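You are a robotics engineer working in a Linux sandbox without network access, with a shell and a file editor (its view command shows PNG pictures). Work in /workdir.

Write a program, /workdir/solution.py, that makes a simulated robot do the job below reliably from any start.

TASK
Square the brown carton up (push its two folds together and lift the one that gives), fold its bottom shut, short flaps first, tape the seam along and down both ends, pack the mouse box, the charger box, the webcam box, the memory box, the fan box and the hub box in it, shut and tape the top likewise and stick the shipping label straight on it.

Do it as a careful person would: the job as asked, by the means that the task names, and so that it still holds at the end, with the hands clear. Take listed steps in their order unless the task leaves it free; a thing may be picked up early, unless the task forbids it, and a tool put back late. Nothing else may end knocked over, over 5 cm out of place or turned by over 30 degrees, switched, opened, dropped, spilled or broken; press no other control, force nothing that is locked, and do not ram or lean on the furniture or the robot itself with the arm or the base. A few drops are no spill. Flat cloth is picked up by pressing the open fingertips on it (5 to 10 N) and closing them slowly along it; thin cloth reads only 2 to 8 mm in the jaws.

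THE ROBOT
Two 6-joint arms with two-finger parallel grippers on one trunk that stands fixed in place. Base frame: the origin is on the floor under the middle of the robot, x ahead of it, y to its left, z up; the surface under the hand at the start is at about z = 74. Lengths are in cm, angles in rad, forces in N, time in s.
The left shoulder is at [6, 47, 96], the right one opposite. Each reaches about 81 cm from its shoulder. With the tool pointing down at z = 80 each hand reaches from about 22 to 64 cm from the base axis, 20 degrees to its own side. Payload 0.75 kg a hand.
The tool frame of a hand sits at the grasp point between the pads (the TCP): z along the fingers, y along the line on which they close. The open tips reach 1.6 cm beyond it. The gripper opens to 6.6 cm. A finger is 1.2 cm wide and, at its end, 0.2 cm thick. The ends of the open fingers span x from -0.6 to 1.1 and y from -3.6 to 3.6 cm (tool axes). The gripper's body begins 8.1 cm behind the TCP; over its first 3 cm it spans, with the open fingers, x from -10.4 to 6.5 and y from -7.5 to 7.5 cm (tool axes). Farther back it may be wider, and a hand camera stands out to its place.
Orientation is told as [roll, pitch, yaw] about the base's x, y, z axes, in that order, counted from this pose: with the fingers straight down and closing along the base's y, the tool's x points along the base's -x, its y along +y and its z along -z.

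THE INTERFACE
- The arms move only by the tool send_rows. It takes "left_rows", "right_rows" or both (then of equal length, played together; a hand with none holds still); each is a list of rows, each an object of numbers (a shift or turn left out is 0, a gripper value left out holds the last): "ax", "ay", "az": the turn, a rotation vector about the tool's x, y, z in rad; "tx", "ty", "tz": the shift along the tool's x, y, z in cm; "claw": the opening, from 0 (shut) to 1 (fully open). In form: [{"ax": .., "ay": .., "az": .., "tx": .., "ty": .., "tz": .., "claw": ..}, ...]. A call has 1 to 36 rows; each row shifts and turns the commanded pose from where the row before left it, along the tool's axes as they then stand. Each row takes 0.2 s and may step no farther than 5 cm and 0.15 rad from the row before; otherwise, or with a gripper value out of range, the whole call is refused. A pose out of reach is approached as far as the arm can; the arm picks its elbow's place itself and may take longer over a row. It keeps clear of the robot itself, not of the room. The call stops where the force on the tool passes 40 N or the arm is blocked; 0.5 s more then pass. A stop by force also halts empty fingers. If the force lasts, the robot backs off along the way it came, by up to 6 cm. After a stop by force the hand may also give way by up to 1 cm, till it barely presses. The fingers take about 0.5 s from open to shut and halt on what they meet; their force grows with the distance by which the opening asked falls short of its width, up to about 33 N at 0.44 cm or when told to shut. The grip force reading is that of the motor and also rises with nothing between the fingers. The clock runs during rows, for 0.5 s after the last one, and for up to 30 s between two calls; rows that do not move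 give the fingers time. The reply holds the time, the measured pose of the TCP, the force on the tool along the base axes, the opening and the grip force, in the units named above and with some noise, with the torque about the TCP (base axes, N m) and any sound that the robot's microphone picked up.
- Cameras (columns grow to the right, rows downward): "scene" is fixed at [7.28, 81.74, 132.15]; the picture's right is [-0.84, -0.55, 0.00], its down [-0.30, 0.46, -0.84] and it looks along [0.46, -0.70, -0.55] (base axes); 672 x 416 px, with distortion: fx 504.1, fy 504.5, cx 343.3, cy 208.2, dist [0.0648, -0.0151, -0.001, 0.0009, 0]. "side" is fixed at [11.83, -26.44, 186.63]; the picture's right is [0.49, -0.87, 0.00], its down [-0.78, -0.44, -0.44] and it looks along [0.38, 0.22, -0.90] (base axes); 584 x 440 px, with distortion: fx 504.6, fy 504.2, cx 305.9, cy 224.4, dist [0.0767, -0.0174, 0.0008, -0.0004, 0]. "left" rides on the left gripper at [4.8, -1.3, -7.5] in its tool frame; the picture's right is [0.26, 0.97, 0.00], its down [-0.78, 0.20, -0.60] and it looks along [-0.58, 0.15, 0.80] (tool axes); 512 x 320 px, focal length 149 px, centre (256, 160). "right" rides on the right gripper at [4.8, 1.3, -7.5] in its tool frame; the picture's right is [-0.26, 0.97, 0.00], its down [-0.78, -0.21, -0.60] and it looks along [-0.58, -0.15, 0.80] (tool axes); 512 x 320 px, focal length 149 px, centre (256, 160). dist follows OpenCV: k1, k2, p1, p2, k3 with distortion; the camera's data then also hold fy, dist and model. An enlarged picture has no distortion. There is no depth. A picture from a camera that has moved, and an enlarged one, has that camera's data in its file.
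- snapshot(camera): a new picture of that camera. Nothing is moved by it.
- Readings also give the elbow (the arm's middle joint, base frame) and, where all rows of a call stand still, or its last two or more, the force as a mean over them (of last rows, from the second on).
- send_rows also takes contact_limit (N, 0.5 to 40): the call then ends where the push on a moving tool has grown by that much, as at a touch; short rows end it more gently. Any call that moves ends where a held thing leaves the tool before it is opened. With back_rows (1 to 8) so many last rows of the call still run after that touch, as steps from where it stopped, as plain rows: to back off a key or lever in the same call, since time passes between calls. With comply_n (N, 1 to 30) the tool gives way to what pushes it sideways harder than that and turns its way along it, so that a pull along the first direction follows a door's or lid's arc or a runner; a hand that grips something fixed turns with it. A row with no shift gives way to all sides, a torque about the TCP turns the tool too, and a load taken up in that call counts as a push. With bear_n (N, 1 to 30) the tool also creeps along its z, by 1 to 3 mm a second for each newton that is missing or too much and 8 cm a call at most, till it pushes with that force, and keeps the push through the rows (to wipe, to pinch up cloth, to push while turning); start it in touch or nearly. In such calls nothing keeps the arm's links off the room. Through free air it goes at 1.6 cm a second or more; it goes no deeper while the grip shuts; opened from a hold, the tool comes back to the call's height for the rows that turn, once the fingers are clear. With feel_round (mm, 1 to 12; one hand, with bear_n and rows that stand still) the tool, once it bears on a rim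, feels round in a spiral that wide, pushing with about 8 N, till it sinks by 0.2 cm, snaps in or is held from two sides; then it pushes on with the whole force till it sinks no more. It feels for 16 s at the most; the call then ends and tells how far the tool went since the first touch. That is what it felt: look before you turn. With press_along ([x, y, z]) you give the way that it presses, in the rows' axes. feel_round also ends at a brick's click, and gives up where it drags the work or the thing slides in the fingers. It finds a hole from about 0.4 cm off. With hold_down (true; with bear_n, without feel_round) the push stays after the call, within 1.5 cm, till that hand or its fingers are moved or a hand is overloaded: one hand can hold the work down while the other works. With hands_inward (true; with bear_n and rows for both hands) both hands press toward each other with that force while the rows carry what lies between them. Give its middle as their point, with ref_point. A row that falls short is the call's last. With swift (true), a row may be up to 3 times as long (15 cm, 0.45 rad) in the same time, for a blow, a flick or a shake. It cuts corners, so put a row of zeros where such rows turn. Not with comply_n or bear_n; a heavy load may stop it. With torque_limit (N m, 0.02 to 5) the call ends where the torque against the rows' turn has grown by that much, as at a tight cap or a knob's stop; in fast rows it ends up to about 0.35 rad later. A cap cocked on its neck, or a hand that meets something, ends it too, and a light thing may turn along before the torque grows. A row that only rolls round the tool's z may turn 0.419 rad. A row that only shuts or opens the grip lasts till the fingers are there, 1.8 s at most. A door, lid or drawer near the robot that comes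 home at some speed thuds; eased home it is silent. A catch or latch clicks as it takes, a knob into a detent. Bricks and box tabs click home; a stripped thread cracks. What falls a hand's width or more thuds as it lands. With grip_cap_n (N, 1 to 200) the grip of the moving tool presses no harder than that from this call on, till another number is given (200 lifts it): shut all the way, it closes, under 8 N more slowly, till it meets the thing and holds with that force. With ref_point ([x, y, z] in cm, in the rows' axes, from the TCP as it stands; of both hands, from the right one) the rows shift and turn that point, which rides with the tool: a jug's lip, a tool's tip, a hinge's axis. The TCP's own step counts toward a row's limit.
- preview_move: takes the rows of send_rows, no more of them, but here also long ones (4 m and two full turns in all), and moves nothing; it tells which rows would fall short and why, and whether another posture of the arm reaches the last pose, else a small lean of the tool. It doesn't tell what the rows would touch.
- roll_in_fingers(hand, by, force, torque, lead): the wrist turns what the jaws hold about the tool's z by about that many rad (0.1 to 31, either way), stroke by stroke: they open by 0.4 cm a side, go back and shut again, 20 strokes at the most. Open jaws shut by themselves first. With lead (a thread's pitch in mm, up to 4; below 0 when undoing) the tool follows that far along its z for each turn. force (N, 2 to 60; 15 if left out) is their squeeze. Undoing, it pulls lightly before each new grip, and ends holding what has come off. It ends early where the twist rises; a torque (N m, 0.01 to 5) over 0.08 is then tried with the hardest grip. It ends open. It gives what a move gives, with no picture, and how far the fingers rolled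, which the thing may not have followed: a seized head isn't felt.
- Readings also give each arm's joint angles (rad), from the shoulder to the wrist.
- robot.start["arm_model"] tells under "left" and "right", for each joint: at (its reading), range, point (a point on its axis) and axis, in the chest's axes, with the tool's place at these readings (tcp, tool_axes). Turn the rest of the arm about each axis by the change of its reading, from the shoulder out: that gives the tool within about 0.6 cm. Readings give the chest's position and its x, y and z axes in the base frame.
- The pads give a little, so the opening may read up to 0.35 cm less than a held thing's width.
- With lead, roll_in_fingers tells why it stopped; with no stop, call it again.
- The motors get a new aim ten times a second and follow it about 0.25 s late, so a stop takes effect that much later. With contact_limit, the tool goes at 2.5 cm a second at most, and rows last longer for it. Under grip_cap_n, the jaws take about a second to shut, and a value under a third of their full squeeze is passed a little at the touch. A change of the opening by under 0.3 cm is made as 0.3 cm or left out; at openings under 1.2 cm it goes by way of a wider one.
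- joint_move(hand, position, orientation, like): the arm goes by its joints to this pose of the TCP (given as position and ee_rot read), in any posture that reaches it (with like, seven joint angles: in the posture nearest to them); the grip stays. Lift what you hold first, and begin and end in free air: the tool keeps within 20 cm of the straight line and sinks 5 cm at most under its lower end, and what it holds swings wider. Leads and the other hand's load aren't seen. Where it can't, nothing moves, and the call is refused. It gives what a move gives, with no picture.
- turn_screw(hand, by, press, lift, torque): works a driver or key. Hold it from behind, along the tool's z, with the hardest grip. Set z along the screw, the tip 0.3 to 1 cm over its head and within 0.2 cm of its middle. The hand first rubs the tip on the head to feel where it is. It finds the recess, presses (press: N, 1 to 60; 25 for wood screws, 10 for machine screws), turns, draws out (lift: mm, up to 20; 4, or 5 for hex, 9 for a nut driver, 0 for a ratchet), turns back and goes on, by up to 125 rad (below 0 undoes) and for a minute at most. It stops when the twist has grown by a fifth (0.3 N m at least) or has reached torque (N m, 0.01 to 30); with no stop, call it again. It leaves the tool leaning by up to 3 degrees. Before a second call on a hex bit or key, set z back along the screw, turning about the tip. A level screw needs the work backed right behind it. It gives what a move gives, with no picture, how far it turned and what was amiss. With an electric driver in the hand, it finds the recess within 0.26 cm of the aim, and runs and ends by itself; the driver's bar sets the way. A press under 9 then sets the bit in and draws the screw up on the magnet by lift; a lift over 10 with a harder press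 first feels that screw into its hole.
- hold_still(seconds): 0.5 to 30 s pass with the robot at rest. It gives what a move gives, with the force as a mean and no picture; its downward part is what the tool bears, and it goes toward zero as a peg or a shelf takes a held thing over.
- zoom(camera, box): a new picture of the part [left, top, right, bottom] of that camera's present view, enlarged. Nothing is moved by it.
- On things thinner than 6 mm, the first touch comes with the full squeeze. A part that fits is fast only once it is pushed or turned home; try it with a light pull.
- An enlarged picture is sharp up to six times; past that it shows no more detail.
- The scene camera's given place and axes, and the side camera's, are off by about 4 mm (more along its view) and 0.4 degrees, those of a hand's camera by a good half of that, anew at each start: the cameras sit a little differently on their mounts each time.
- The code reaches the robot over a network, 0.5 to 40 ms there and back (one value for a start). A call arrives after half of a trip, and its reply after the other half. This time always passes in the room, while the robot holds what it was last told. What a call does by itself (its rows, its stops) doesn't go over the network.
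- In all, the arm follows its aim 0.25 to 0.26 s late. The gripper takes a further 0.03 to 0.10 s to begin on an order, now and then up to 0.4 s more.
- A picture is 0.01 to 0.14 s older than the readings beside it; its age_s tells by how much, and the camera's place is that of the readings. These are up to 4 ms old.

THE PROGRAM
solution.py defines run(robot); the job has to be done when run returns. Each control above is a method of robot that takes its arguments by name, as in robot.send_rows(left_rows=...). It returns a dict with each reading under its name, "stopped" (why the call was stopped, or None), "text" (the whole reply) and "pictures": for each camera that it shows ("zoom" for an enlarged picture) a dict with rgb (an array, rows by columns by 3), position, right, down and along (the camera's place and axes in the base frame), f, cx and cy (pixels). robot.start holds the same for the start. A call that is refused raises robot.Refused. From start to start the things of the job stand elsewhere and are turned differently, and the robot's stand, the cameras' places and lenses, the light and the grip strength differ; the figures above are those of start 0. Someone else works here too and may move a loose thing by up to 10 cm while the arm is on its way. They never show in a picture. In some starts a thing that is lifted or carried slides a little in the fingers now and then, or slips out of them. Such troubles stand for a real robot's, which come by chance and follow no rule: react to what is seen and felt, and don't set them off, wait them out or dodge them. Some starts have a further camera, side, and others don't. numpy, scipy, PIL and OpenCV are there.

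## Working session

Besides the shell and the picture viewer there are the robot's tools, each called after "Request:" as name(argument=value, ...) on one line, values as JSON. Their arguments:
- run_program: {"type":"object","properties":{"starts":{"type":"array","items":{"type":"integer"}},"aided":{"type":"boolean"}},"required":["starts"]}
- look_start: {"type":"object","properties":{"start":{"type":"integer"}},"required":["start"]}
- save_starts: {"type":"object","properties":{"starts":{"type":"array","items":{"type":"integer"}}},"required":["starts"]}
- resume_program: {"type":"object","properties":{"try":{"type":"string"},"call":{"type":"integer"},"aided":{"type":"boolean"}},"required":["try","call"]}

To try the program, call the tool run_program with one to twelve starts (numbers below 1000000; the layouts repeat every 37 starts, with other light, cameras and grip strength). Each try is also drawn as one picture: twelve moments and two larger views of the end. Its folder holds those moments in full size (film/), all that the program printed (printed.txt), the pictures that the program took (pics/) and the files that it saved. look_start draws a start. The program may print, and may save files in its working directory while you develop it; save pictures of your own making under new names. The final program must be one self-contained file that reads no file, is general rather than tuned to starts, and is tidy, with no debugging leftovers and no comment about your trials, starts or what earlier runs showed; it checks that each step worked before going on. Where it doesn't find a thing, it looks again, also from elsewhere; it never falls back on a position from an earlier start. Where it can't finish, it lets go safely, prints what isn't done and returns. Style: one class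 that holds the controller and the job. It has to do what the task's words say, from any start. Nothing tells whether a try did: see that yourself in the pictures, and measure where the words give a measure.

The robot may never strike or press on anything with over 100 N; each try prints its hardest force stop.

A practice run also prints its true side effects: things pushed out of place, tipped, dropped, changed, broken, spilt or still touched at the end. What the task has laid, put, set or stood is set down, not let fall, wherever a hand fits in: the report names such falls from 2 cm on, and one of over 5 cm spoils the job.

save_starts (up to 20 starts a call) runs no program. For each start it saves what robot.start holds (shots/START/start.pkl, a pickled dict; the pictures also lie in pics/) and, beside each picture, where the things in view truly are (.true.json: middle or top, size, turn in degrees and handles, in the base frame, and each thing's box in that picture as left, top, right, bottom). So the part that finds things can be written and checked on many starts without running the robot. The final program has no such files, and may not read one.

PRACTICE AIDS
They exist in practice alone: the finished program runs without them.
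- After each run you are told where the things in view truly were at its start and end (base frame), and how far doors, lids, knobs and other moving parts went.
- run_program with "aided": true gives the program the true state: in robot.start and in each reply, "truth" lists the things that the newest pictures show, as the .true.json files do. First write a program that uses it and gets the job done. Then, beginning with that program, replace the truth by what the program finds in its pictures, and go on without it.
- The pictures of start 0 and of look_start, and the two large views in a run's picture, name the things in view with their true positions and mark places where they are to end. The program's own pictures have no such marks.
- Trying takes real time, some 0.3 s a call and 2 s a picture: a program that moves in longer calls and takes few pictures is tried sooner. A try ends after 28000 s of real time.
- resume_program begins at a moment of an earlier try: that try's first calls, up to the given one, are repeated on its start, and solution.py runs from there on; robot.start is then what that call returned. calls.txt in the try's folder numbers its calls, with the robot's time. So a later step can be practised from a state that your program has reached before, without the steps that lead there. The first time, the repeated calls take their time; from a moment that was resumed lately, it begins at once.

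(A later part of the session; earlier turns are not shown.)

```bash
cd /workdir && sed -n 250,385p p/g_job.py
```

```text
        if self.things['carton'].angles[0] > np.radians(78):
            self.break_open()
        push = 138.
        for _ in range(5):
            self.bend_past_square(push)
            carton = self.find('carton', [RIGHT], [0])
            if carton.angles[0] < np.radians(2.5):
                place, axes = compose(carton.pose, lying_middle(carton.angles[0]))
                self.things['carton'] = thing('tube', place, 0, carton.angles, axes)
                return
            push += min(np.degrees(carton.angles[0]), 6)
        raise RuntimeError('the carton does not stay square')

    # ------------------------------------------------------------ folding

    def pinch(self, hand):
        """Takes the tube by the flap of its left wall."""
        side = SIDE[hand]
        frame = self.hover('carton', {hand: [pinching(side, 5.5), pinching(side)]}, 5)
        self.move({hand: [pinching(side, 3)]}, 10, frame)
        self.settle(hand)
        self.move({hand: [pinching(side)]}, 6, frame)
        self.grip(hand, 0)
        if not .1 < self.width(hand) < .6:
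            raise RuntimeError('the flap is not in the fingers')
        self.hold(hand, 'carton')

    def let_go_of_flap(self, hand):
        self.release(hand, 4.6)
        self.move({hand: [compose(self.aim(hand), (-6 * UP, np.eye(3)))]}, 10)

    def carry_tube(self, hand, poses):
        self.move({hand: [compose(pose, pinching(SIDE[hand])) for pose in poses[:-1]]}, 8)
        self.move({hand: [compose(poses[-1], pinching(SIDE[hand]))]}, 4)

    def stand_up(self):
        self.park(LEFT)
        self.pinch(RIGHT)
        place, axes = self.things['carton'].pose
        standing = self.stand_place + (TABLE + REST_HEIGHT['tube'] + .1) * UP, turn(-UP * SQUARE)
        self.carry_tube(RIGHT, [(place + 4 * UP, axes), (at_height((place + standing[0]) / 2, 92), axes @ turn(-.5 * AHEAD)),
                                shifted(standing, 4 * UP), standing])
        self.let_go_of_flap(RIGHT)
        self.things['carton'].pose = shifted(standing, -.1 * UP)
        self.find('carton', [RIGHT], [0])

    def fold_short_flap(self, hand):
        """Bends a short flap of the tube in, so far that it stays shut, while the other hand holds the tube."""
        side, index = SIDE[hand], 2 if hand == LEFT else 1
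        out = -side * AHEAD
        start = shifted(at_short_corner(side, 0, 6.8, 6.55), 1.5 * out)
        for push in 155, 160, 164:
            sweep = [at_short_corner(side, *step) for step in ((50, 6.3), (70, 5.5), (90,), (115,), (135,), (push,))]
            frame = self.things['carton'].pose
            self.approach(hand, [shifted(start, 6 * UP + 1.5 * out), start] + sweep, frame, 0)
            self.move({hand: [start]}, 12, frame)
            self.settle(hand)
            self.move({hand: [at_short_corner(side, angle, 6.8, 6.55) for angle in (0, 25)]}, 3, frame)
            self.move({hand: sweep}, 8, frame)
            self.wait(12)
            self.move({hand: [at_short_corner(side, *step) for step in ((120,), (90,), (40,), (15, 12))]}, 10, frame)
            self.things['carton'].angles[index] = np.radians(87)
            if self.find('carton', [hand], [0, index]).angles[index] > np.radians(82):
                return
        raise RuntimeError('a short flap does not stay down')

    def fold_bottom_short_flaps(self):
        self.pinch(RIGHT)
        self.fold_short_flap(LEFT)
        self.let_go_of_flap(RIGHT)
        self.park(RIGHT)
        self.pinch(LEFT)
        self.fold_short_flap(RIGHT)
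        self.park(RIGHT)
        place = self.things['carton'].pose[0]
        poses = [(place + 1.5 * UP, turn(UP * np.radians(yaw))) for yaw in (-90, -60, -30, 0)]
        end = at_height(self.tape_place, TABLE + REST_HEIGHT['tube']), poses[-1][1]
        self.carry_tube(LEFT, poses + [shifted(end, 1.5 * UP), end])
        self.let_go_of_flap(LEFT)
        self.things['carton'].pose = end
        self.find('carton', [LEFT], [0])

    def close_long_flaps(self):
        """Folds the long flaps down from both sides; the left hand stays across the seam."""
        carton = self.things['carton']
        if carton.angles[3] < -.5:
            runs = {hand: [shifted(at_long_edge(side, -90), 3 * side * ACROSS + rise * UP) for rise in (9, 0)]
                    + [at_long_edge(side, angle) for angle in (-90, -75, -60, -45, -30, -15, 0)] for hand, side in SIDE.items()}
        else:
            runs = {hand: [shifted(behind_long_flap(side, 0, 5), vec(0, out * side, rise)) for out, rise in ((4, 8), (1.5, 0))]
                    for hand, side in SIDE.items()}
        angles = 5, 15, 30, 45, 60, 75, 90
        runs[LEFT] += [behind_long_flap(1, angle, 5 + angle / 90, angle / 120) for angle in angles]
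        runs[RIGHT] += [behind_long_flap(-1, angle, 5 - angle / 200, angle / 50) for angle in angles]
        frame = self.hover('carton', runs, 0)
        self.move({hand: run[1:2] for hand, run in runs.items()}, 10, frame)
        self.settle(*HANDS)
        self.move({hand: run[2:] for hand, run in runs.items()}, 5.5, frame)
        self.move({LEFT: [behind_long_flap(1, 90, radius, .3) for radius in (7.5, 9.2)]}, 3, frame)
        self.move({LEFT: [behind_long_flap(1, 90, 9.2, 2.3)], RIGHT: [behind_long_flap(-1, 90, 4.5, -1)]}, 3, frame)
        self.move({RIGHT: [behind_long_flap(-1, 90, -7.5, -8)]}, 15, frame)
        self.things['carton'].angles[1:] = SQUARE
        if self.find('carton', [RIGHT], [0, 3, 4]).angles[3:].min() < np.radians(80):
            raise RuntimeError('the long flaps do not shut')

    def clamp_and_turn(self, start, end, height):
        """Takes the carton between the fingertips of both hands and tips it a quarter turn toward the robot."""
        def both(*steps):
            return {hand: [clamping(side, *step) for step in steps] for hand, side in SIDE.items()}

        self.move(both((start, SQUARE, 2.5), (start, SQUARE, 1)))
        self.settle(*HANDS)
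        self.move(both((start, SQUARE, -.6)), 3)
        self.move(both((at_height(start, height), SQUARE, -.6), (at_height(end, height), 0, -.6)), 8)
        self.move(both((end, 0, -.6)), 5)
        self.move(both((end, 0, 2)), 4)

    def turn_over(self):
        grip, crate = vec(2, 0, .7), at_height(PACKING_PLACE, TABLE + REST_HEIGHT['crate'])
        frame = self.hover('carton', {hand: [clamping(side, grip + 10 * UP, SQUARE, 5), clamping(side, grip, SQUARE, 0), clamping(side, grip, 0, 0)]
                                      for hand, side in SIDE.items()}, 5.3)
        halfway = at_height(crate - 2.5 * AHEAD, 87.2)
        self.clamp_and_turn(compose(frame, (grip, np.eye(3)))[0], halfway, 95)
        again = halfway + 3.9 * AHEAD
        self.move({hand: [clamping(side, again + rise * UP, roll, 2.5) for roll, rise in ((0, 3), (SQUARE, 3))] for hand, side in SIDE.items()})
        end = crate + vec(-2, 0, 3.3)
        self.clamp_and_turn(again, end, 92)
        self.move({hand: [clamping(side, end + 16 * UP, 0, 8)] for hand, side in SIDE.items()})
        self.things['carton'] = thing('crate', crate, 0, np.zeros(5))
        self.find('carton', HANDS)

    def bend_flaps(self, pose_at, angles, seconds, leave):
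        """Bends two opposite flaps of the open carton with both hands, and holds them till they have set."""
        runs = {hand: [shifted(pose_at(side, angles[0]), 7 * UP)] + [pose_at(side, angle) for angle in angles] for hand, side in SIDE.items()}
        frame = self.hover('carton', runs, 0)
        self.move({hand: run[1:2] for hand, run in runs.items()}, 12, frame)
```

```bash
cd /workdir && cat p/e_arms.py p/f_look.py
```

```text
# ---------------------------------------------------------------- the robot at work

TABLE_TOP = np.array([block((10, -90, 70), (110, 90, TABLE))])
BACKDROP = np.array([block((72, -90, TABLE), (110, 90, 130))])
PACKING_PLACE = vec(37.5, 6, 0)
CARRYING_HEIGHT = 93.
RETRIES = 3


def finger_points(opening):
    return np.array([(x * (.6 + .29 * back), side * (opening / 2 + outer * (.25 + .27 * back)), TIP - back)
                     for back in (0, 1.2, 2.5, 4, 5.5, 7.1) for x in (-1, 0, 1) for side in (-1, 1) for outer in (0, 1)])


BODY_POINTS = lattice(HAND_BODY, 3.8)


def hand_points(pose, opening):
    return pose[0] + np.vstack([finger_points(opening), BODY_POINTS]) @ pose[1].T


def gap_between(points, solids):
    return distances(points, solids).min(initial=99)


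def steps_needed(start, end, speed):
    turned = norm(turn_of(end[1] @ start[1].T))
    return int(max(norm(end[0] - start[0]) / (.2 * speed), turned / min(.12, .012 * speed))) + 1


def straight(start, end, count):
    """Poses in even steps after the start, up to the end."""
    spin = turn_of(end[1] @ start[1].T)
    return [(start[0] + share * (end[0] - start[0]), turn(share * spin) @ start[1]) for share in np.arange(1, count + 1) / count]


def filled(poses):
    return poses[:1] + [pose for start, end in zip(poses, poses[1:]) for pose in straight(start, end, steps_needed(start, end, 15))]


def lifted(pose, height):
    return at_height(pose[0], height), pose[1]


class Packer:
    """Keeps what is known of the arms, the cameras and the things, and does the job step by step."""

    def __init__(self, robot):
        self.robot, self.reading, self.cameras = robot, robot.start, robot.start['pictures']
        self.error = {camera: np.zeros(len(NO_ERROR) if camera in HANDS else 6) for camera in self.cameras}
        self.mount = {camera: view_of(camera, picture, None, None).told for camera, picture in self.cameras.items()}
        self.arm = {hand: SimpleNamespace(held=None, grasp=None, load=0., way=np.zeros(6)) for hand in HANDS}
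        for hand in HANDS:
            self.mount[hand] = compose(inverse(forward(hand, self.joints(hand))[0]), self.mount[hand])
            self.take_over(hand)
        self.things, self.wood = {}, {}
        self.wood_end = self.gun_home = self.handle_width = self.flat_place = self.stand_place = self.tape_place = None

    # ------------------------------------------------------------ moving

    def joints(self, hand):
        return np.delete(self.reading[hand + '_joint angles'], 2) * MIRROR[hand]

    def width(self, hand):
        return self.reading[hand + '_width']

    def tool(self, hand, joints):
        return forward(hand, joints, self.error[hand])[0]

    def at(self, hand):
        return self.tool(hand, self.joints(hand))

    def aim(self, hand):
        return self.tool(hand, self.arm[hand].wish)

    def lag(self, hand):
        """How far the tool is kept from its aim."""
        return self.at(hand)[0] - self.aim(hand)[0]

    def take_over(self, hand):
        """Goes on from where the arm is."""
        arm = self.arm[hand]
        arm.wish, arm.bias, arm.synced = self.joints(hand), np.zeros(6), False
        arm.command = forward(hand, arm.wish)[0]

    def sync(self, hand):
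        """In free air, makes the robot's commanded pose the one that is kept here."""
        arm = self.arm[hand]
        place, axes = arm.command
        try:
            self.reading = self.robot.joint_move(hand=hand, position=place.tolist(), like=list(self.reading[hand + '_joint angles']),
                                                 orientation=Rotation.from_matrix(axes @ DOWNWARD).as_euler('xyz').tolist())
        except self.robot.Refused:
            return
        arm.synced = not self.reading['stopped']

    def row(self, hand, joints):
        """The row that brings the arm to these joint angles, for all its sag and friction."""
        arm = self.arm[hand]
        sag, friction = sag_and_friction(hand, joints, arm.load)
        arm.way = np.clip(arm.way + 4 * (joints - arm.wish) / friction, -1, 1)
        arm.bias, arm.wish = arm.bias * np.exp(-1.5 * np.abs(joints - arm.wish).max()), joints
        shift, axes = compose(inverse(arm.command), forward(hand, joints - sag + arm.way * friction + arm.bias)[0])
        spin = turn_of(axes)
        share = 1 / max(1, norm(shift) / 4.95, norm(spin) / .148)
        arm.command = compose(arm.command, (share * shift, turn(share * spin)))
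        return dict(zip(('tx', 'ty', 'tz', 'ax', 'ay', 'az'), (share * np.r_[shift, spin]).tolist()))

    def play(self, paths, opening=None):
        """Sends the arms along equally long lists of joint angles."""
        for start in range(0, max(map(len, paths.values())), 36):
            rows = {hand + '_rows': [self.row(hand, joints) for joints in path[start:start + 36]] for hand, path in paths.items()}
            for hand_rows in rows.values() if opening is not None else ():
                hand_rows[0]['claw'] = float(np.clip(opening / FULL_OPENING, 0, 1))
            self.reading = self.robot.send_rows(**rows)
            for hand, arm in self.arm.items():
                if arm.held:
                    self.things[arm.held].pose = compose(self.at(hand), arm.grasp)
            if self.reading['stopped'] or 'out of reach' in self.reading['text']:
                for hand in paths:
                    self.take_over(hand)
                raise RuntimeError(f"the arm stopped short ({self.reading['stopped'] or 'out of reach'})")

    def wait(self, seconds):
        self.reading = self.robot.hold_still(seconds=seconds)

    def grip(self, hand, opening):
        self.play({hand: [self.arm[hand].wish] * 4}, opening)

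    def hold(self, hand, name, load=0.):
        arm = self.arm[hand]
        arm.held, arm.grasp, arm.load = name, compose(inverse(self.at(hand)), self.things[name].pose), load

    def release(self, hand, opening):
        self.arm[hand].held, self.arm[hand].load = None, 0.
        self.grip(hand, opening)

    def holding(self, hand, pose):
        """The tool pose that gives the held thing this pose."""
        return compose(pose, inverse(self.arm[hand].grasp))

    def settle(self, *hands, within=.2):
        """In free air, trims the command till the tools are at their aims."""
        for _ in range(3):
            astray = [hand for hand in hands if norm(self.lag(hand)) > within
                      or norm(turn_of(self.at(hand)[1].T @ self.aim(hand)[1])) > .015]
            if not astray:
                return
            for hand in astray:
                arm = self.arm[hand]
                miss = arm.wish - self.joints(hand)
                miss *= np.abs(miss) > .0012
                arm.bias, arm.way = arm.bias + miss.clip(-.03, .03), np.where(miss, np.sign(miss), arm.way)
            self.play({hand: [self.arm[hand].wish] * 2 for hand in astray})

    def track(self, hand, poses, joints):
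        """The joint angles for a run of close poses; None if the arm cannot follow it."""
        path = [joints]
        for pose in poses:
            path.append(backward(hand, pose, self.error[hand], path[-1]))
            if path[-1] is None or np.abs(path[-1] - path[-2]).max() > .9:
                return None
        return path[1:]

    def posture(self, hand, poses):
        """Joint angles at the first pose from which the arm can go through them all; None if there are none."""
        first = backward(hand, poses[0], self.error[hand], margin=-9)
        if first is None:
            return None
        flipped = np.r_[first[:3], wrap(first[3] + np.pi), -first[4], wrap(first[5] + np.pi)]
        run = filled(poses)
        paths = (self.track(hand, run, joints) for joints in (first, flipped))
        return next((path[0] for path in paths if path), None)

    def move(self, goals, speed=15., frame=(np.zeros(3), np.eye(3))):
        """Takes the tools through their lists of poses, in straight lines and in step."""
        runs = {hand: [self.aim(hand)] for hand in goals}
        for poses in zip(*goals.values()):
            ends = dict(zip(goals, (compose(frame, pose) for pose in poses)))
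            count = max(steps_needed(runs[hand][-1], ends[hand], speed) for hand in goals)
            for hand in goals:
                runs[hand] += straight(runs[hand][-1], ends[hand], count)
        paths = {hand: self.track(hand, run[1:], self.arm[hand].wish) for hand, run in runs.items()}
        if None in paths.values():
            raise RuntimeError('a pose is out of reach')
        self.play(paths)

    def solids(self, *without):
        return np.vstack([NOTHING] + [solids_of(item) for name, item in self.things.items() if name not in without])

    def arm_solids(self, hand):
        return arm_solids(hand, self.joints(hand), self.error[hand], self.width(hand))

    def obstacles(self, hand):
        other = RIGHT if hand == LEFT else LEFT
        return np.vstack([TABLE_TOP, BACKDROP, PLATFORM, self.arm_solids(other), self.solids(self.arm[hand].held)])

    def joint_line(self, hand, start, end):
        """Joint angles in even steps that fit in rows."""
        count = int(np.abs(end - start).max() / .125) + 1
        while True:
            path = list(np.linspace(start, end, count + 1))
            poses = [self.tool(hand, joints) for joints in path]
            worst = max(max(norm(a[0] - b[0]) / 4.2, norm(turn_of(a[1].T @ b[1])) / .125) for a, b in zip(poses, poses[1:]))
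            if worst <= 1:
                return path[1:]
            count = int(count * worst) + 1

    def route(self, hand, goal):
        """Joint angles that lead to the goal, clear of all that is known."""
        arm, obstacles = self.arm[hand], self.obstacles(hand)
        carried = [lattice(placed(shape(self.things[arm.held].kind, ())[0], arm.grasp), 3)] if arm.held else []
        local = np.vstack([finger_points(self.width(hand)), BODY_POINTS] + carried)

        def gaps(joints):
            (place, axes), elbow, wrist, _ = forward(hand, joints, self.error[hand])
            return np.minimum(distances(place + local @ axes.T, obstacles).min(1),
                              distances(np.linspace(elbow, wrist, 7), obstacles).min(1) - 5)

        def above(joints):
            pose = self.tool(hand, joints)
            inward = unit(at_height(SHOULDER[hand] - pose[0], 0))
            ways = 6 * UP, 14 * UP + 4 * inward, 24 * UP + 10 * inward, 8 * UP - 8 * pose[1][:, 2], 10 * UP - 3 * inward
            found = (backward(hand, shifted(pose, way), self.error[hand], joints) for way in ways)
            return [()] + [(tuple(joints),) for joints in found if joints is not None]

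        @functools.lru_cache(None)
        def leg(start, end, margin):
            path = self.joint_line(hand, vec(*start), vec(*end))
            return path if all((gaps(joints) >= np.minimum(margin, least)).all() for joints in path) else None

        least = np.minimum(gaps(arm.wish), gaps(goal)) - .3
        middle, dice = (arm.wish + goal) / 2, np.random.default_rng(0)
        vias = [PARK * MIRROR[hand]] + [np.clip(middle - vec(0, .4, 0, 0, 0, 0) + dice.normal(0, .4, 6), LOWEST + .1, HIGHEST - .1)
                                        for _ in range(12)]
        routes = [(tuple(arm.wish), *out, *via, *back, tuple(goal)) for out, via, back in
                  itertools.product(above(arm.wish), [()] + [(tuple(via),) for via in vias], above(goal))]
        routes.sort(key=lambda stops: norm(np.diff(stops, axis=0) * (2, 2, 2, 1, 1, .5)).sum())
        for margin, stops in itertools.product((3, 1.3, .2), routes):
            if all(leg(*ends, margin) for ends in zip(stops, stops[1:])):
                return [joints for ends in zip(stops, stops[1:]) for joints in leg(*ends, margin)]
        raise RuntimeError('the arm finds no free way')

    def travel(self, hand, goal, opening=None):
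        if np.abs(goal - self.arm[hand].wish).max() > 1e-3 or opening is not None:
            self.play({hand: self.route(hand, goal) + [goal]}, opening)
        if not self.arm[hand].synced:
            self.sync(hand)

    def approach(self, hand, poses, frame=(np.zeros(3), np.eye(3)), opening=None):
        """Travels to the first pose, in a posture from which the others can be followed."""
        goal = self.posture(hand, [compose(frame, pose) for pose in poses])
        if goal is None:
            raise RuntimeError('a pose is out of reach')
        self.travel(hand, goal, opening)

    def park(self, *hands):
        for hand in hands:
            self.travel(hand, PARK * MIRROR[hand])

    # ------------------------------------------------------------ looking

    def picture(self, camera, box):
        joints = self.joints(camera) if camera in HANDS else None
        hidden = np.vstack([PLATFORM] + [grown(self.arm_solids(hand), .3) for hand in HANDS])
        view = view_of(camera, self.robot.zoom(camera=camera, box=box)['pictures']['zoom'], joints, hidden)
        view.pose, view.wood = camera_pose(view, self.error[camera]), self.wood.get(camera)
        return view

    def look(self, point, radius, hands=()):
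        """Enlarged pictures of what is round the point, from the fixed cameras and from these hands."""
        views = []
        for camera, picture in self.cameras.items():
            if camera in hands or camera not in HANDS:
                eye, axes = compose(self.at(camera), self.mount[camera]) if camera in HANDS else self.mount[camera]
                local, size = (point - eye) @ axes, vec(*picture['rgb'].shape[1::-1])
                scale = picture['f'] / max(local[2], 1)
                middle, half = local[:2] * scale + (picture['cx'], picture['cy']), radius * scale * vec(1.3, 1)
                low, high = np.clip([middle - half, middle + half], 0, size)
                if local[2] > 1 and (high - low).min() > 12:
                    views.append(self.picture(camera, np.r_[low, high].astype(int).tolist()))
        return views

    def look_around(self):
        """Pictures of the whole table, from the fixed cameras and from many postures of the free hands."""
        free = [hand for hand in HANDS if not self.arm[hand].held]
        self.park(*free)
        views = [view for point in ((48, 38, 76), (62, 3, 82), (48, -36, 76)) for view in self.look(vec(*point), 24)]
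        for hand in free:
            for joints in CALIBRATION_POSTURES * MIRROR[hand]:
                if gap_between(hand_points(self.tool(hand, joints), FULL_OPENING), self.solids()) > 4:
                    self.travel(hand, joints)
                    self.wait(.5)
                    views.append(self.picture(hand, [76, 0, 436, 225]))
            self.park(hand)
        return views

    def peer(self, hand, eyes, point):
        """Takes a hand's camera to the first of these places that it can reach, facing the point."""
        obstacles = self.obstacles(hand)
        for eye, roll in itertools.product(eyes, np.radians((0, 30, -30, 60, -60, 90, -90, 120, -120))):
            axes = axes_from(point - eye, np.cross(point - eye, UP)) @ turn(UP * roll) @ turn(-.35 * AHEAD)
            pose = compose((eye, axes), inverse(self.mount[hand]))
            joints = backward(hand, pose, self.error[hand], margin=.1)
            if joints is not None and gap_between(hand_points(pose, FULL_OPENING), obstacles) > 2:
                return self.travel(hand, joints, FULL_OPENING)
        raise RuntimeError('the hand finds no place to look from')

    def spot(self, name, item, views, half=None, loose=()):
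        """The thing as the views show it, near its place or in a field round that; None if they do not."""
        axes = np.abs(item.pose[1].T)
        freedom = np.r_[axes @ ON_TABLE[:3], axes @ ON_TABLE[3:], [.1 * (i in loose) for i in range(len(item.angles))]]
        match = best_match(item, views, self.solids(name), freedom, half)
        return match if match and match.rating > (.87 if name == 'carton' else .97) else None

    def find(self, name, hands=(), loose=()):
        """Looks where a thing is expected, then round about, then from many places."""
        item = self.things[name]
        ends = corners(solids_of(item)).reshape(-1, 3)
        middle, radius = ends.mean(0), norm(np.ptp(ends, axis=0)) * .45 + 3
        match = (self.spot(name, item, self.look(middle, radius, hands), None, loose)
                 or self.spot(name, item, self.look(middle, radius + 12, hands), (13, 13), loose)
                 or self.spot(name, item, self.look_around(), (35, 60), loose))
        if not match:
            raise RuntimeError(f'the {name} is not to be seen')
        self.things[name] = thing(match.kind, match.pose[0], 0, match.angles, match.pose[1])
        for hand, arm in self.arm.items():
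            if arm.held == name:
                self.hold(hand, name, arm.load)
        return self.things[name]

    def hover(self, name, runs, opening=None):
        """Brings the hands to the first of their poses at a thing, and makes sure that it is there."""
        for _ in range(4):
            before = self.things[name].pose
            for hand, poses in runs.items():
                self.approach(hand, poses, before, opening)
            after = self.find(name, list(runs)).pose
            if norm(after[0] - before[0]) < 2 and norm(turn_of(after[1] @ before[1].T)) < .2:
                return after
        raise RuntimeError(f'the {name} does not stay in place')

    def gauge(self, hand, freedom):
        """Looks how the held thing sits in the fingers."""
        arm = self.arm[hand]
        item = self.things[arm.held]
        radius = norm(np.ptp(corners(solids_of(item)).reshape(-1, 3), axis=0)) / 2 + 3
        match = fit(item, self.look(item.pose[0], radius, [hand]), self.solids(arm.held), freedom, (2., 1., .5))
        if match.quality > .5:
            item.pose = match.pose
            self.hold(hand, arm.held, arm.load)

    def learn_table(self, views):
        """Learns the colour that the wood has in each camera, and where it gives way to the white table on the left."""
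        def colours(points, images):
            return np.vstack([np.zeros((0, 3))] + [sample(image, project(view, points)[None])[0][in_sight(view, points)]
                                                   for view, image in images])

        for camera in self.cameras:
            seen = colours(grid(vec(50, -4, TABLE), 17, 52, 2).reshape(-1, 3), [(view, view.rgb) for view in views if view.camera == camera])
            self.wood[camera] = np.median(np.vstack([seen, 255 * WOOD]), 0)
        for view in views:
            view.wood = self.wood[view.camera]
        images = [(view, np.dstack(balanced(view))) for view in views]
        for strip in grid(vec(50, 58, TABLE), 18, 16, 1):
            self.wood_end, saturation = strip[0, 1], colours(strip, images)[:, 1]
            if np.sum(saturation < .16) > .7 * len(saturation):
                break

    def survey(self):
        """Calibrates arms and cameras against each other, and finds the things."""
        for hand in HANDS:
            self.sync(hand)
        views = self.look_around()
        self.learn_table(views)
        rays = matched_rays(views)
        if adjust(views, self.error, rays, (.08, .04, .02, .01, .005, .003)) < 100:
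            raise RuntimeError('the cameras share too little to be calibrated')
        self.things = {}
        fields = {'carton': ((40, 8), (22, 25)), 'gun': ((44, -32), (20, 28)), 'feeder': ((52, -46), (26, 24))}
        for name in 'mouse', 'webcam', 'memory', 'fan', 'charger', 'hub':
            fields[name] = (52, self.wood_end / 2 - 14), (24, self.wood_end / 2 + 10)
        for name, (middle, half) in fields.items():
            guess = thing(name, (*middle, TABLE + (BOXES[name][2] / 2 if name in BOXES else REST_HEIGHT.get(name, 0))))
            if name == 'carton':
                guess = thing('lying', guess.pose[0], -SQUARE, (np.radians(88), 0, 0, 0, 0))
            match = self.spot(name, guess, views, half)
            if not match:
                raise RuntimeError(f'the {name} is not to be seen')
            self.things[name] = match
        for _ in range(2):
            adjust(views, self.error, rays, (.003, .002), list(self.things.values()))
            for name, item in self.things.items():
                self.things[name] = fit(item, views, self.solids(name), np.r_[ON_TABLE, 0 * item.angles], (.6, .4))
        self.things = {name: thing(item.kind, item.pose[0], 0, item.angles, item.pose[1]) for name, item in self.things.items()}
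        self.lay_out_work()
```

```bash
cd /workdir && cat p/b_things.py p/d_poses.py tail.py
```

```text
# ---------------------------------------------------------------- the things
# A thing has a kind, a pose and, if it is the carton, the angles of its shear and of its upper
# flaps (far, near, left, right: 0 is upright, a quarter turn is shut).

BOXES = {'hub': vec(7.4, 3.6, 2.4), 'fan': vec(5.5, 5.5, 2.4), 'memory': vec(8, 4.2, 2),
         'webcam': vec(7, 5, 4.6), 'mouse': vec(9.6, 5.6, 3.8), 'charger': vec(9, 4.8, 3.4)}
HALF_LENGTH, HALF_WIDTH, CARD, FLAP = 11., 8., .3, 8.1
SHORT_HINGE, LONG_HINGE, LID = 4.7, 5.1, 5.35
SQUARE = np.pi / 2
LABEL = vec(11.4, 7.6, .02)
ROLL, ROLLER = vec(3.6, .85, 0), vec(14.15, -5.05, 0)
REST_HEIGHT = {'lying': 0., 'tube': 13.1, 'crate': 5.2, 'gun': 2.9, 'feeder': 7.5}


def thing(kind, place, yaw=0., angles=(), axes=None):
    return SimpleNamespace(kind=kind, pose=(vec(*place), turn(UP * yaw) if axes is None else axes), angles=vec(*angles))


def carton_solids(angles, lower):
    """Walls and flaps round the carton's middle: x along the long walls, z along the tube."""
    across = mix(ACROSS, AHEAD, angles[0])
    walls = ((HALF_LENGTH * AHEAD, across, HALF_WIDTH, SHORT_HINGE), (-HALF_LENGTH * AHEAD, -across, HALF_WIDTH, SHORT_HINGE),
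             (HALF_WIDTH * across, -AHEAD, HALF_LENGTH, LONG_HINGE), (-HALF_WIDTH * across, AHEAD, HALF_LENGTH, LONG_HINGE))
    solids = []
    for (middle, along, half, hinge), upper in zip(walls, angles[1:]):
        out = np.cross(along, UP)
        solids.append(block((0, -half, -hinge), (CARD, half, hinge), (middle, axes_from(UP, out))))
        for up, angle in ((UP, upper), (-UP, lower)):
            pose = middle + CARD / 2 * out + hinge * up, axes_from(mix(up, -out, angle), mix(out, up, angle))
            solids.append(block((-CARD / 2, .2 - half, 0), (CARD / 2, half - .2, FLAP), pose))
    return np.array(solids)


def lying_middle(shear):
    """The pose of the tube in the axes of the wall that it lies on."""
    return HALF_WIDTH * mix(UP, AHEAD, shear) + (CARD + .05) * UP, turn(AHEAD * SQUARE)


def drum(middle, radius, half):
    return [block((-.96 * radius, -.27 * radius, -half), (.96 * radius, .27 * radius, half), (middle, turn(UP * angle)))
            for angle in np.arange(6) * np.pi / 6]


def shape(kind, angles):
    """A thing's solids and edges in its own axes, and those of the solids that have its colour."""
    if kind == 'gun':
        handle = np.array([block((-15.3, -2.65, -1.55), (-2.6, -.75, 1.55))])
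        painted = np.vstack([handle, drum(ROLL, 5.4, 2.4)])
        rings = (ROLL + 2.4 * UP, 5.4), (ROLL - 2.4 * UP, 5.4), (ROLL + 2.45 * UP, 3.8), (ROLLER + 2.7 * UP, 1.1, 8)
        edges = np.vstack([box_edges(handle)] + [ring_edges(*ring) for ring in rings])
        return np.vstack([painted, drum(ROLLER, 1.2, 2.7)[::2]]), edges, painted
    if kind == 'feeder':
        solids = np.array([block(-LABEL / 2, LABEL / 2), block((-3.3, -5.95, -7.5), (8.4, 5.95, -.1))])
        return solids, box_edges(solids), solids[:1]
    if kind == 'label':
        solids = np.array([block(-LABEL / 2, LABEL / 2)])
    elif kind in BOXES:
        solids = np.array([block(-BOXES[kind] / 2, BOXES[kind] / 2)])
    else:
        solids = carton_solids(angles, SQUARE if kind == 'crate' else 0)
    if kind == 'lying':
        solids = placed(solids, lying_middle(angles[0]))
    return solids, box_edges(solids, 2.5 if len(solids) == 1 else 4), solids


def solids_of(item):
    return placed(shape(item.kind, item.angles)[0], item.pose)


def nudged(item, by):
    """The thing shifted and turned along its own axes, with its angles changed."""
    place, axes = compose(item.pose, (by[:3], turn(by[3:6])))
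    return thing(item.kind, place, angles=item.angles + by[6:], axes=axes)


# ---------------------------------------------------------------- where the hands go
# These poses are in the axes of the thing that is worked on. A side is 1 for the left hand and -1
# for the right one. The angles of walls, flaps and the tape gun are in degrees here.

def at_fold(side, along, height, lean):
    """Open fingers at a fold of the flat carton, leaning away from it."""
    return fingertips(vec(along, 0, height), mix(-UP, side * AHEAD, lean), -side * AHEAD)


def under_wall(angle, radius=13., push=0.):
    """Open fingers behind the wall that rises from the flat carton."""
    along, _, height = radius * mix(AHEAD, UP, np.radians(angle))
    return at_fold(-1, HALF_LENGTH - push + along, CARD + height, min(1.1, .55 + .35 * np.radians(angle)))


def pinning(height, back=0.):
    """Shut fingers that hold the lying carton down by its lowest flap."""
    way = mix(ACROSS, AHEAD, .4)
    return fingertips(vec(-2, -12.1, height) - back * way, mix(-UP, way, .87), -UP)


def pinching(side, back=0.):
    """Fingers round the upper flap of the tube's left wall."""
    axes = axes_from(mix(-UP, side * AHEAD, .6), -side * AHEAD)
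    return vec(-4 * side, 8.15 + .22 * back, 11.4) - back * axes[:, 2], axes


def beside_flap(hinge, out, angle, radius, proud):
    """A point off the outer face of a flap that has turned inward by the angle."""
    return hinge + radius * mix(UP, -out, np.radians(angle)) + proud * mix(out, UP, np.radians(angle))


def at_short_corner(side, angle, radius=5., across=5.8):
    """Shut fingers behind a short flap, near the wall that the other hand holds."""
    out = -side * AHEAD
    point = beside_flap(vec(-10.9 * side, across, SHORT_HINGE), out, angle, radius, .45)
    return fingertips(point, .35 * ACROSS - UP - (.45 if angle < 126 else .2) * out, -ACROSS)


def at_short_middle(side, angle):
    """Shut fingers behind the middle of a short flap: the far one for the left hand."""
    point = beside_flap(vec(10.9 * side, -.5 * side, SHORT_HINGE), side * AHEAD, angle, 5.5, .5)
    return fingertips(point, mix(-UP, -side * ACROSS, .45), -side * ACROSS)


def leaning(side, point, lean=1.):
    """Shut fingers that lean out to their own side, flat face down."""
    return fingertips(point, mix(-UP, -side * ACROSS, lean), -AHEAD)


def behind_long_flap(side, angle, radius, down=0.):
    return leaning(side, beside_flap(vec(-2, 7.85 * side, LONG_HINGE - down), side * ACROSS, angle, radius, .33))


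def inside_long_flap(side, angle):
    point = beside_flap(vec(0, 7.85 * side, LONG_HINGE), side * ACROSS, angle, 6, -.35)
    return leaning(side, point, .3 - .12 * np.radians(angle))


def at_long_edge(side, angle):
    """A finger's face against the free edge of a long flap that is spread outward."""
    lean = np.interp(angle, (-90, -60, -30), (.8, .58, .4))
    edge = beside_flap(vec(-2, 8.15 * side, LONG_HINGE), side * ACROSS, angle, FLAP, 0)
    return leaning(side, edge + 3 * mix(-UP, -side * ACROSS, lean - .26), lean)


def clamping(side, point, roll, gap):
    """Open fingertips square on a long wall, beside the point."""
    axes = turn(ACROSS * (roll + .15)) @ axes_from(-side * ACROSS, -UP)
    return point + side * (HALF_WIDTH + CARD + gap + TIP) * ACROSS, axes


def shoving(gap):
    """Open fingertips low on the left wall."""
    return fingertips(vec(0, 8.6 + gap, -.6), -ACROSS - .36 * UP, -UP)


AT_HANDLE = vec(-4.8, -1.7, 0), DOWNWARD


def rolling(along, height, tilt):
    """The tape gun, hanging with its roller over the seam."""
    axes = turn(UP * .06 * max(0, tilt - 35) / 35) @ axes_from(-ACROSS, mix(-UP, AHEAD, np.radians(tilt)))
    return vec(along, 0, LID + height) - axes @ ROLLER, axes


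def reared(pull, pitch, swing):
    """The tape gun in the axes of its place: raised on its tip, pulled along, and swung round its roll."""
    tip, raised = ROLLER + vec(.65, 0, -2.9), turn(pitch * ACROSS)
    axes = turn(-swing * UP) @ raised
    return tip + pull + raised @ (ROLL - tip) - axes @ ROLL, axes


def at_label(point, swing):
    """Fingers above and below the near end of a label."""
    axes = axes_from(mix(AHEAD, -UP, .6), -ACROSS) @ turn(ACROSS * swing)
    return point - TIP * axes[:, 2], axes


def gripping(size, flip, lift, shift, tilt=0., roll=0., skew=0.):
    """Fingers round a box, and their opening; None if they do not fit it so."""
    across = size[(flip + 1) % 2]
    need = across / np.cos(skew) + 1.3 * abs(np.tan(skew)) + 1.6 * abs(np.tan(roll))
    axes = turn(UP * (flip * SQUARE + skew)) @ turn(AHEAD * roll) @ turn(ACROSS * tilt) @ DOWNWARD
    opening = min(FULL_OPENING, need + 1.8)
    height = max(lift, .35 + .6 * abs(axes[2, 0]) + opening / 2 * abs(axes[2, 1]), size[2] - 2.2)
    if need > 6.15 or height + across / 2 * abs(axes[2, 1]) > size[2] - .6:
        return None
    tip = (height - size[2] / 2) * UP - shift * mix(AHEAD, ACROSS, flip * SQUARE)
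    return (tip - TIP * axes[:, 2], axes), opening


def awkwardness(lean):
    return np.abs(lean) @ (1, 3, 2)


LEANS = sorted(np.radians(list(itertools.product((0, -12, 12, -24, 24, -35, 35, -45, 45, -52, 52), (0, -8, 8, -15, 15),
                                                 (0, -12, 12, -24, 24)))), key=awkwardness)

# How each box is packed, in this order: where the middle of its bottom comes to lie, the way of its
# long side, the way that it leans in the hand and by how many degrees, and where it is held (height
# and shift). The low boxes lie at the ends, under the short flaps.
PACKING = {name: SimpleNamespace(place=vec(*place), way=way, out=out, lean=np.radians(lean), lift=lift, shift=shift, aside=aside)
           for name, place, way, out, lean, lift, shift, aside in (
               ('hub', (6.2, 3.3, 0), ACROSS, AHEAD, 25, 1.1, -2.2, 0),
               ('fan', (7.15, -4, 0), ACROSS, AHEAD, 25, 1.1, 1.3, 0),
               ('memory', (-6.5, -1.5, 0), ACROSS, -AHEAD, 25, .8, 0, 0),
               ('webcam', (0, 5.5, 0), -AHEAD, ACROSS, 15, 3.2, 1.8, -1.2),
               ('mouse', (0, -3.05, -.2), ACROSS, AHEAD, 0, 1.6, 0, 1.4),
               ('charger', (0, -2.5, 3.6), ACROSS, AHEAD, 0, 1.2, 0, 0))}
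FLOOR = -4.4


def packed(name):
    """The pose in the carton at which a box is let go: on its inner edge, if it leans."""
    plan, size = PACKING[name], BOXES[name]
    lean = turn(np.cross(plan.out, UP) * plan.lean)
    edge = plan.place + FLOOR * UP - size[1] / 2 * plan.out
    return edge + lean @ (size[1] * plan.out + size[2] * UP) / 2, lean @ turn(UP * heading(plan.way))



# ======================= DEV TAIL
import pickle, sys, time, traceback, re, os
np.set_printoptions(precision=2, suppress=True, linewidth=190)
LOG = open('log.txt', 'w', buffering=1)
def log(*a): print(*a, file=LOG)
def caller():
    f = sys._getframe(2); out = []
    while f and len(out) < 3:
        n = f.f_code.co_name
        if n not in ('move', 'play', 'find', 'spot', 'move_gun', 'wrapped', 'run', 'work', '<lambda>', 'call', 'attempt'): out.append('%s:%d' % (n, f.f_lineno))
        if n == 'wrapped': break
        f = f.f_back
    return ' '.join(out)
class Proxy:
    def __init__(s, r): s.r = r; s.n = 0; s.start = r.start; s.Refused = r.Refused; s.T = {}; s.t = 0; s.fresh = {}
    def __getattr__(s, k):
        def call(**kw):
            try: out = getattr(s.r, k)(**kw)
            except s.Refused as e: log('  REFUSED', k, str(e)[:200]); raise
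            s.n += 1; s.t = out.get('t', s.t)
            for t in out.get('truth') or []: s.T[t['name']] = t; s.fresh[t['name']] = s.n
            for l in out['text'].split('\n'):
                if 'heard' in l or 'out of reach' in l: log('   ', s.n, l[:160])
            if out.get('stopped'): log('  STOPPED', s.n, out['stopped'])
            return out
        return call
def truth_of(P, name, item):
    T = P.robot.T; ok = lambda n: n in T and P.robot.fresh[n] > P.robot.n - 6
    def d(c, yaw, per):
        return 'err %s %.1f' % (item.pose[0] - c, np.degrees(wrap(heading(item.pose[1][:, 0]) - np.radians(yaw), per)))
    if name in BOXES and ok(name + ' box'):
        t = T[name + ' box']; return d(t['centre'], t['yaw'], SQUARE) + ' tilt %s' % t.get('tilt')
    if name == 'gun' and ok('red tape gun'): t = T['red tape gun']; return d(t['centre'], t['yaw'], 2 * np.pi) + ' tilt %s' % t.get('tilt')
    if name in ('feeder', 'label') and ok('shipping label'): t = T['shipping label']; return d(t['centre'], t['yaw'], SQUARE)
    if name == 'carton':
        s = ''
        if ok('brown carton'):
            t = T['brown carton']; s = 'T %s %s' % (t['centre'], t['yaw'])
            if item.kind == 'lying': s = d(t['centre'], t['yaw'], SQUARE)
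            else:
                c = [compose(item.pose, (k * HALF_WIDTH * mix(ACROSS, AHEAD, item.angles[0]) + k * .15 * ACROSS, np.eye(3)))[0] for k in (1, -1)]
                c = min(c, key=lambda c: norm(c - t['centre'])); s = 'err %s %.1f' % (c - t['centre'], np.degrees(wrap(heading(item.pose[1][:, 0]) - np.radians(t['yaw']), SQUARE)))
        return s + ' ' + ' '.join('%s%s=%.0f' % (n.split()[2][0] + n.split()[2][1], n.split()[3][0], t['now']) for n, t in sorted(T.items()) if 'now' in t and 'carton' in n and ok(n))
    return ''
def overlay(views, items, name):
    ims = []
    for v in views[:8]:
        im = v.rgb[..., ::-1].copy()
        for it in items:
            e = world_edges(it); m = edge_marks(v, e, solids_of(it), .5)
            for a, b in project(v, e[m.index]) if m else (): cv2.line(im, tuple((a * 16).astype(int).tolist()), tuple(((a + .6 * (b - a)) * 16).astype(int).tolist()), (255, 0, 255), 1, cv2.LINE_AA, 4)
        ims.append(cv2.resize(im, (int(330 * im.shape[1] / im.shape[0]), 330), interpolation=cv2.INTER_AREA))
    if ims: cv2.imwrite(name + '.jpg', np.hstack(ims))
def show(item): return '%s %s yaw %.1f%s' % (item.kind, item.pose[0], np.degrees(heading(item.pose[1][:, 0])), ' %s' % np.degrees(item.angles).round() if len(item.angles) else '')
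def keep(views):
    return [SimpleNamespace(**{**vars(v), 'shades': None, 'rgb': cv2.imencode('.jpg', v.rgb, [1, 97])[1]}) for v in views]
def bare(it): return thing(it.kind, it.pose[0], 0, it.angles, it.pose[1])
def dump(s, f): pickle.dump(({**{k: v for k, v in vars(s).items() if k not in ('robot', 'last')}, 'things': {n: bare(t) for n, t in s.things.items()}}, s.robot.n), open(f, 'wb'))
class Dev(Packer):
    def spot(s, name, item, views, *a, **k):
        global best_match
        real, got = best_match, []
        def spy(*a, **k): got.append(real(*a, **k)); return got[-1]
        best_match = spy
        try: m = super().spot(name, item, views, *a, **k)
        finally: best_match = real
        g = m or got[-1]; tag = 'f%04d_%s' % (s.robot.n, name)
        if g:
            log('  ', s.robot.n, 'spot' if m else 'MISS', name, show(g), 'q%.2f c%.2f' % (g.quality, getattr(g, 'colour', 0)), 'moved %.1f' % norm(g.pose[0] - item.pose[0]), '|', truth_of(s, name, g), '|', caller())
            if len(views) < 9: overlay(views, [g], tag)
        else: log('  ', s.robot.n, 'NOTHING', name)
        if (len(views) < 9 or not m) and OPT.get('keep'): pickle.dump((name, bare(item), keep(views), a, s.solids(name), s.robot.T), open(tag + '.pkl', 'wb'))
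        return m
    def look(s, *a, **k):
        s.last = super().look(*a, **k); return s.last
    def gauge(s, hand, *a, **k):
        name = s.arm[hand].held; before = s.arm[hand].grasp; it = s.things[name]; old = thing(it.kind, it.pose[0], 0, it.angles, it.pose[1])
        out = super().gauge(hand, *a, **k); g = s.arm[hand].grasp; tag = 'f%04d_held' % s.robot.n
        log('  ', s.robot.n, 'gauge', name, 'slid', before[1].T @ (g[0] - before[0]), np.degrees(turn_of(before[1].T @ g[1])).round(1), 'w %.2f' % s.width(hand), '|', truth_of(s, name, s.things[name]), '|', caller())
        overlay(s.last, [s.things[name]], tag)
        if OPT.get('keep'): pickle.dump((name, old, keep(s.last), a, s.solids(name), s.robot.T), open(tag + '.pkl', 'wb'))
        return out
    def check_tape(s):
        views = []; look = s.look
        s.look = lambda *a, **k: (views.append(look(*a, **k)), views[-1])[1]
        def tracer(frame, ev, arg):
            if frame.f_code.co_name != 'check_tape': return None
            if ev == 'return' and 'excess' in frame.f_locals: log('   tape', np.max(frame.f_locals['excess'], 0))
            return tracer
        sys.settrace(tracer)
        try: super().check_tape()
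        finally:
            sys.settrace(None); del s.look
            if len(views) > 1: overlay([v for v in views[0] if v.camera == RIGHT] + views[1], [], 'f%04d_tape' % s.robot.n)
    def play(s, paths, *a, **k):
        try: return super().play(paths, *a, **k)
        finally:
            if OPT.get('v', 1): log('    .', s.robot.n, 't%.0f' % s.robot.t, ' '.join('%s %s lag%s F%s w%.2f%s' % (h[0], s.at(h)[0].round(1), s.lag(h).round(1), np.round(s.reading[h + '_force']), s.width(h), ' T%.2f h%.1f' % (s.reading[h + '_torque'][1], s.roller_height()) if s.arm[h].held == 'gun' else '') for h in paths), caller())
            if s.robot.n >= OPT.get('stop', 1e9): raise SystemExit
    def recover(s):
        if OPT.get('tries') == 0: raise SystemExit
        log('RECOVER', s.robot.n)
        try: return super().recover()
        except Exception as e:
            dump(s, 'e%d.pkl' % s.robot.n); log('ERROR rec', s.robot.n, repr(e), ['%s:%d' % (x.name, x.lineno) for x in traceback.extract_tb(e.__traceback__)[1:] if x.name not in ('play', 'spot')]); raise
    def steps(s):
        def wrap_step(i, title, step):
            def wrapped():
                s.last = None
                if i not in s.saved: dump(s, 's%d.pkl' % i)
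                s.saved.append(i)
                log('STEP', i, title, 'wood_end %s y0 %.0f' % (s.wood_end, s.flat_place[0][1]) if i == 1 else '', 'call', s.robot.n, 't %.0f' % s.robot.t, 'real %.0f' % (time.time() - T0))
                try: return step()
                except Exception as e:
                    dump(s, 'e%d.pkl' % s.robot.n); log('ERROR', i, s.robot.n, repr(e), ['%s:%d' % (x.name, x.lineno) for x in traceback.extract_tb(e.__traceback__)[1:] if x.name not in ('play', 'spot')]); raise
            return title, wrapped
        return [wrap_step(i, *st) for i, st in enumerate(super().steps())][OPT.get('from', 0):OPT.get('to', 99)]
T0 = time.time()
def run(robot):
    P = Proxy(robot)
    if 'state' in OPT:
        p = Dev.__new__(Dev); d, P.n = pickle.load(open(OPT['state'], 'rb')); p.gun_home = None; vars(p).update(d); p.robot = P; p.resumed = True
    else: p = Dev(P)
    p.saved = []
    try:
        if 'pre' in OPT: exec(open('/workdir/x/%s.py' % OPT['pre']).read(), {**globals(), 's': p})
        p.work()
    except SystemExit: log('stopped as asked')
    except Exception as e: log('ABORT', traceback.format_exc()[-900:] if not isinstance(e, RuntimeError) else e)
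    log('END call', P.n, 't %.0f' % P.t, 'real %.0f' % (time.time() - T0))
```

```bash
cd /workdir && cat sub.py dry2.py dryall x/lab.py; grep -n "PACKING_PLACE" p/*; nproc
```

```text
def sub(f,a,b,n=1):
    f='/workdir/p/'+{'a':'a_geo','b':'b_things','c':'c_see','d':'d_poses','e':'e_arms','f':'f_look','g':'g_job'}.get(f,f)+'.py'
    s=open(f).read(); assert s.count(a)>=1,('missing',a); assert n==0 or s.count(a)==n,('count',s.count(a),a); open(f,'w').write(s.replace(a,b))
def rep(f,a,z,b):
    """replace from a up to (not including) z"""
    f='/workdir/p/'+{'a':'a_geo','b':'b_things','c':'c_see','d':'d_poses','e':'e_arms','f':'f_look','g':'g_job'}.get(f,f)+'.py'
    s=open(f).read(); assert s.count(a)==1,(s.count(a),a); i=s.index(a); j=s.index(z,i+1) if z else len(s); open(f,'w').write(s[:i]+b+s[j:])
"""ideal robot, known things: reach and clearance of the whole job. python3 dry2.py [layouts]"""
import glob,pickle,sys,time,traceback
exec(''.join(open(f).read() for f in sorted(glob.glob('/workdir/p/[a-z]_*.py'))))
np.set_printoptions(precision=2,suppress=True,linewidth=170)
LAY=pickle.load(open('st/layouts.pkl','rb'))
class Fake:
    class Refused(Exception): pass
    def __init__(s,n): s.start=pickle.load(open(f'/workdir/shots/{n}/start.pkl','rb')); s.n=0; s.rows=0; s.w={h:6.6 for h in HANDS}
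    def rep(s):
        s.n+=1; r=dict(s.start)
        for h in HANDS: r[h+'_joint angles']=np.insert(s.p.arm[h].wish*MIRROR[h],2,0); r[h+'_width']=s.w[h]
        return r
    def send_rows(s,**kw):
        for h in HANDS:
            rows=kw.get(h+'_rows')
            if rows and 'claw' in rows[0]:
                s.w[h]=rows[0]['claw']*6.6
                if s.w[h]==0:
                    f=sys._getframe(4); n=f.f_code.co_name
                    if n=='take_box': L=f.f_locals; s.w[h]=BOXES[L['name']][np.abs(L['grasp'][1][:2,1]).argmax()]-.1
                    if n=='pinch': s.w[h]=.23
                    if n=='take_gun': s.w[h]=2.1
        s.rows+=len(rows or kw['left_rows']); return s.rep()
    def __getattr__(s,k): return lambda **kw: s.rep()
class Dry(Packer):
    def survey(s): s.park(*HANDS); s.things=s.lay; s.wood_end=62; s.lay_out_work()
    def find(s,name,*a): s.robot.n+=2; return s.things[name]
    def gauge(s,*a): pass
    def check_packed(s,*a): pass
    def check_tape(s,*a): pass
    def feel_roller(s): pass
    def tape_end(s,side,tilt,torque):
        s.roll(6,(13.3*side,-3.3-.8*side,tilt)); free=s.aim(RIGHT); tw=lambda r:compose(shifted(free,r*UP-1.9*side*AHEAD),(0*UP,turn(UP*side*.5)))
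        pose=s.things['gun'].pose; s.move({RIGHT:[tw(r) for r in ((0,-.5,3) if side>0 else (0,1.5,-2.3))]+[shifted(free,(4.5 if side>0 else 1.2)*UP)]})
    def attempt(s,*a):
        for f in a: f()
        return True
    def check_label(s,*a): pass
    def play(s,paths,opening=None):
        f=sys._getframe(1)
        while f.f_code.co_name in('move','move_gun','roll','settle','grip','release','travel','approach','park','hover','carry_tube','<listcomp>'): f=f.f_back
        where=f.f_code.co_name
        for i in range(0,max(map(len,paths.values())),2):
            Q={h:paths[h][i] if h in paths else s.arm[h].wish for h in HANDS}
            for h in paths:
                a=s.arm[h]; pose,el,wr,_=forward(h,Q[h]); w=s.width(h); o=RIGHT if h==LEFT else LEFT
                P=hand_points(pose,w); body=P[len(P)-len(BODY_POINTS):]
                G={n:gap_between(P,solids_of(t)) for n,t in s.things.items() if n!=a.held and n!='carton' and not(where=='take_box' and n==f.f_locals['name']) and not(n=='gun' and 'gun' in where) and not(n=='feeder' and 'label' in where) and not (n in BOXES and n==f.f_locals.get('name'))}
                G['table']=body[:,2].min()-74; G['plat']=min(gap_between(P,PLATFORM),gap_between(np.linspace(el,wr,7),PLATFORM[:1])-4); G['arm']=gap_between(P,arm_solids(o,Q[o],NO_ERROR,s.width(o)))
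                if a.held=='gun':
                    gp=lattice(placed(shape('gun',())[0],compose(pose,a.grasp)),3); G['gun-feeder']=gap_between(gp,solids_of(s.things['feeder'])); G['gun-arm']=gap_between(gp,arm_solids(o,Q[o],NO_ERROR,0))
                    if where not in('tape_seam','tape_end'): G['gun-carton']=gap_between(np.vstack([gp,P]),solids_of(s.things['carton']))
                    G['torque']=132-1.53*norm((wr-SHOULDER[h])[:2])-.85*norm((pose[0]-SHOULDER[h])[:2])+1
                if where in('pack','take_box','set_box_down','stick_label','take_gun'): G['carton']=gap_between(body,solids_of(s.things['carton']))
                G['q5']=abs(Q[h][4])*5 if sys._getframe(1).f_code.co_name=='move' else 9
                for k,g in G.items():
                    key=(where,h[0],k)
                    if g<min(.5,s.worst.get(key,(9,))[0]): s.worst[key]=g,f.f_lineno
        super().play(paths,opening)
for n in [int(a) for a in sys.argv[1:]] or range(37):
    r=Fake(n); p=r.p=Dry(r); p.lay=LAY[n]; p.worst={}; t=time.time()
    g=p.lay['gun']; k=0
    try: p.work(); end='ok'
    except Exception as e: end='FAIL %s @ %s'%(e,[f'{x.name}:{x.line[:50]}' for x in traceback.extract_tb(e.__traceback__)[2:4]] if not isinstance(e,RuntimeError) else [f'{x.name}:{x.lineno}' for x in traceback.extract_tb(e.__traceback__)[2:]])
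    print(n,end,'y0 %.0f'%p.flat_place[0][1],'calls',r.n,'rows',r.rows,'%.0fs'%(time.time()-t),' '.join('%s/%s/%s:%.1f@%d'%(*k,*v) for k,v in p.worst.items()),flush=True)
#!/bin/bash
(python3 dry2.py $(seq 0 2 36) > /tmp/a.txt &  python3 dry2.py $(seq 1 2 36) > /tmp/b.txt; wait); sort -n /tmp/a.txt /tmp/b.txt | sed -E 's/calls [0-9]+ rows [0-9]+ [0-9]+s//' | grep -vE '^[0-9]+ ok y0 [0-9]+ *$' | cut -c1-250
import glob,pickle,sys
exec(''.join(open(f).read() for f in sorted(glob.glob('/workdir/p/[a-z]_*.py'))))
np.set_printoptions(precision=1,suppress=True,linewidth=170)
p=Packer.__new__(Packer); p.error={h:NO_ERROR for h in HANDS}
L=pickle.load(open('st/layouts.pkl','rb'))
nip, edge = -4.3 * AHEAD, vec(5.7, -4.05, LID)
peel = [nip + vec(*step) for step in ((-4, 0, 7), (-3, 0, 0), (0, 0, 0), (0, 0, 1.1), (.7, 0, 3), (2.5, 0, 7), (4, 0, 13))]
lay = [edge + radius * mix(-AHEAD, UP, np.radians(angle)) for angle, radius in ((55, 12), (47, 9.8), (35, 9.8), (22, 9.7), (11.5, 9.5))]
for i in range(37):
    p.things=L[i]; p.lay_out_work(); F=L[i]['feeder'].pose; C=thing('crate',at_height(p.tape_place,79.2),0,[0]+[SQUARE]*4); o='%2d %s %3.0f'%(i,F[0][:2],np.degrees(heading(F[1][:,0])))
    for sw in (.75,.5,.25,0,-.25,-.5,-.75):
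        a=[compose(F,at_label(q,sw)) for q in peel]; b=[compose(C.pose,at_label(q,sw)) for q in lay]; qa,qb,qq=p.posture(RIGHT,a),p.posture(RIGHT,b),p.posture(RIGHT,a+b)
        g=min(gap_between(hand_points(a[1],3),np.vstack([PLATFORM,solids_of(L[i]['gun']),solids_of(C)])),gap_between(hand_points(b[-1],0)[72:],np.vstack([solids_of(C),PLATFORM])))
        m5=lambda r,q: np.abs(np.array(p.track(RIGHT,filled(r),q))[:,4]).min()
        o+=' |%s%s%s %4.1f %s'%('-a'[qa is not None],'-b'[qb is not None],'-*'[qq is not None],g,'%.1f'%m5(a+b,qq) if qq is not None else '   ')
    if i in (14,18,31,29,0,8,9,5,28,19): print(o)
p/e_arms.py:5:PACKING_PLACE = vec(37.5, 6, 0)
p/g_job.py:368:        grip, crate = vec(2, 0, .7), at_height(PACKING_PLACE, TABLE + REST_HEIGHT['crate'])
2
```

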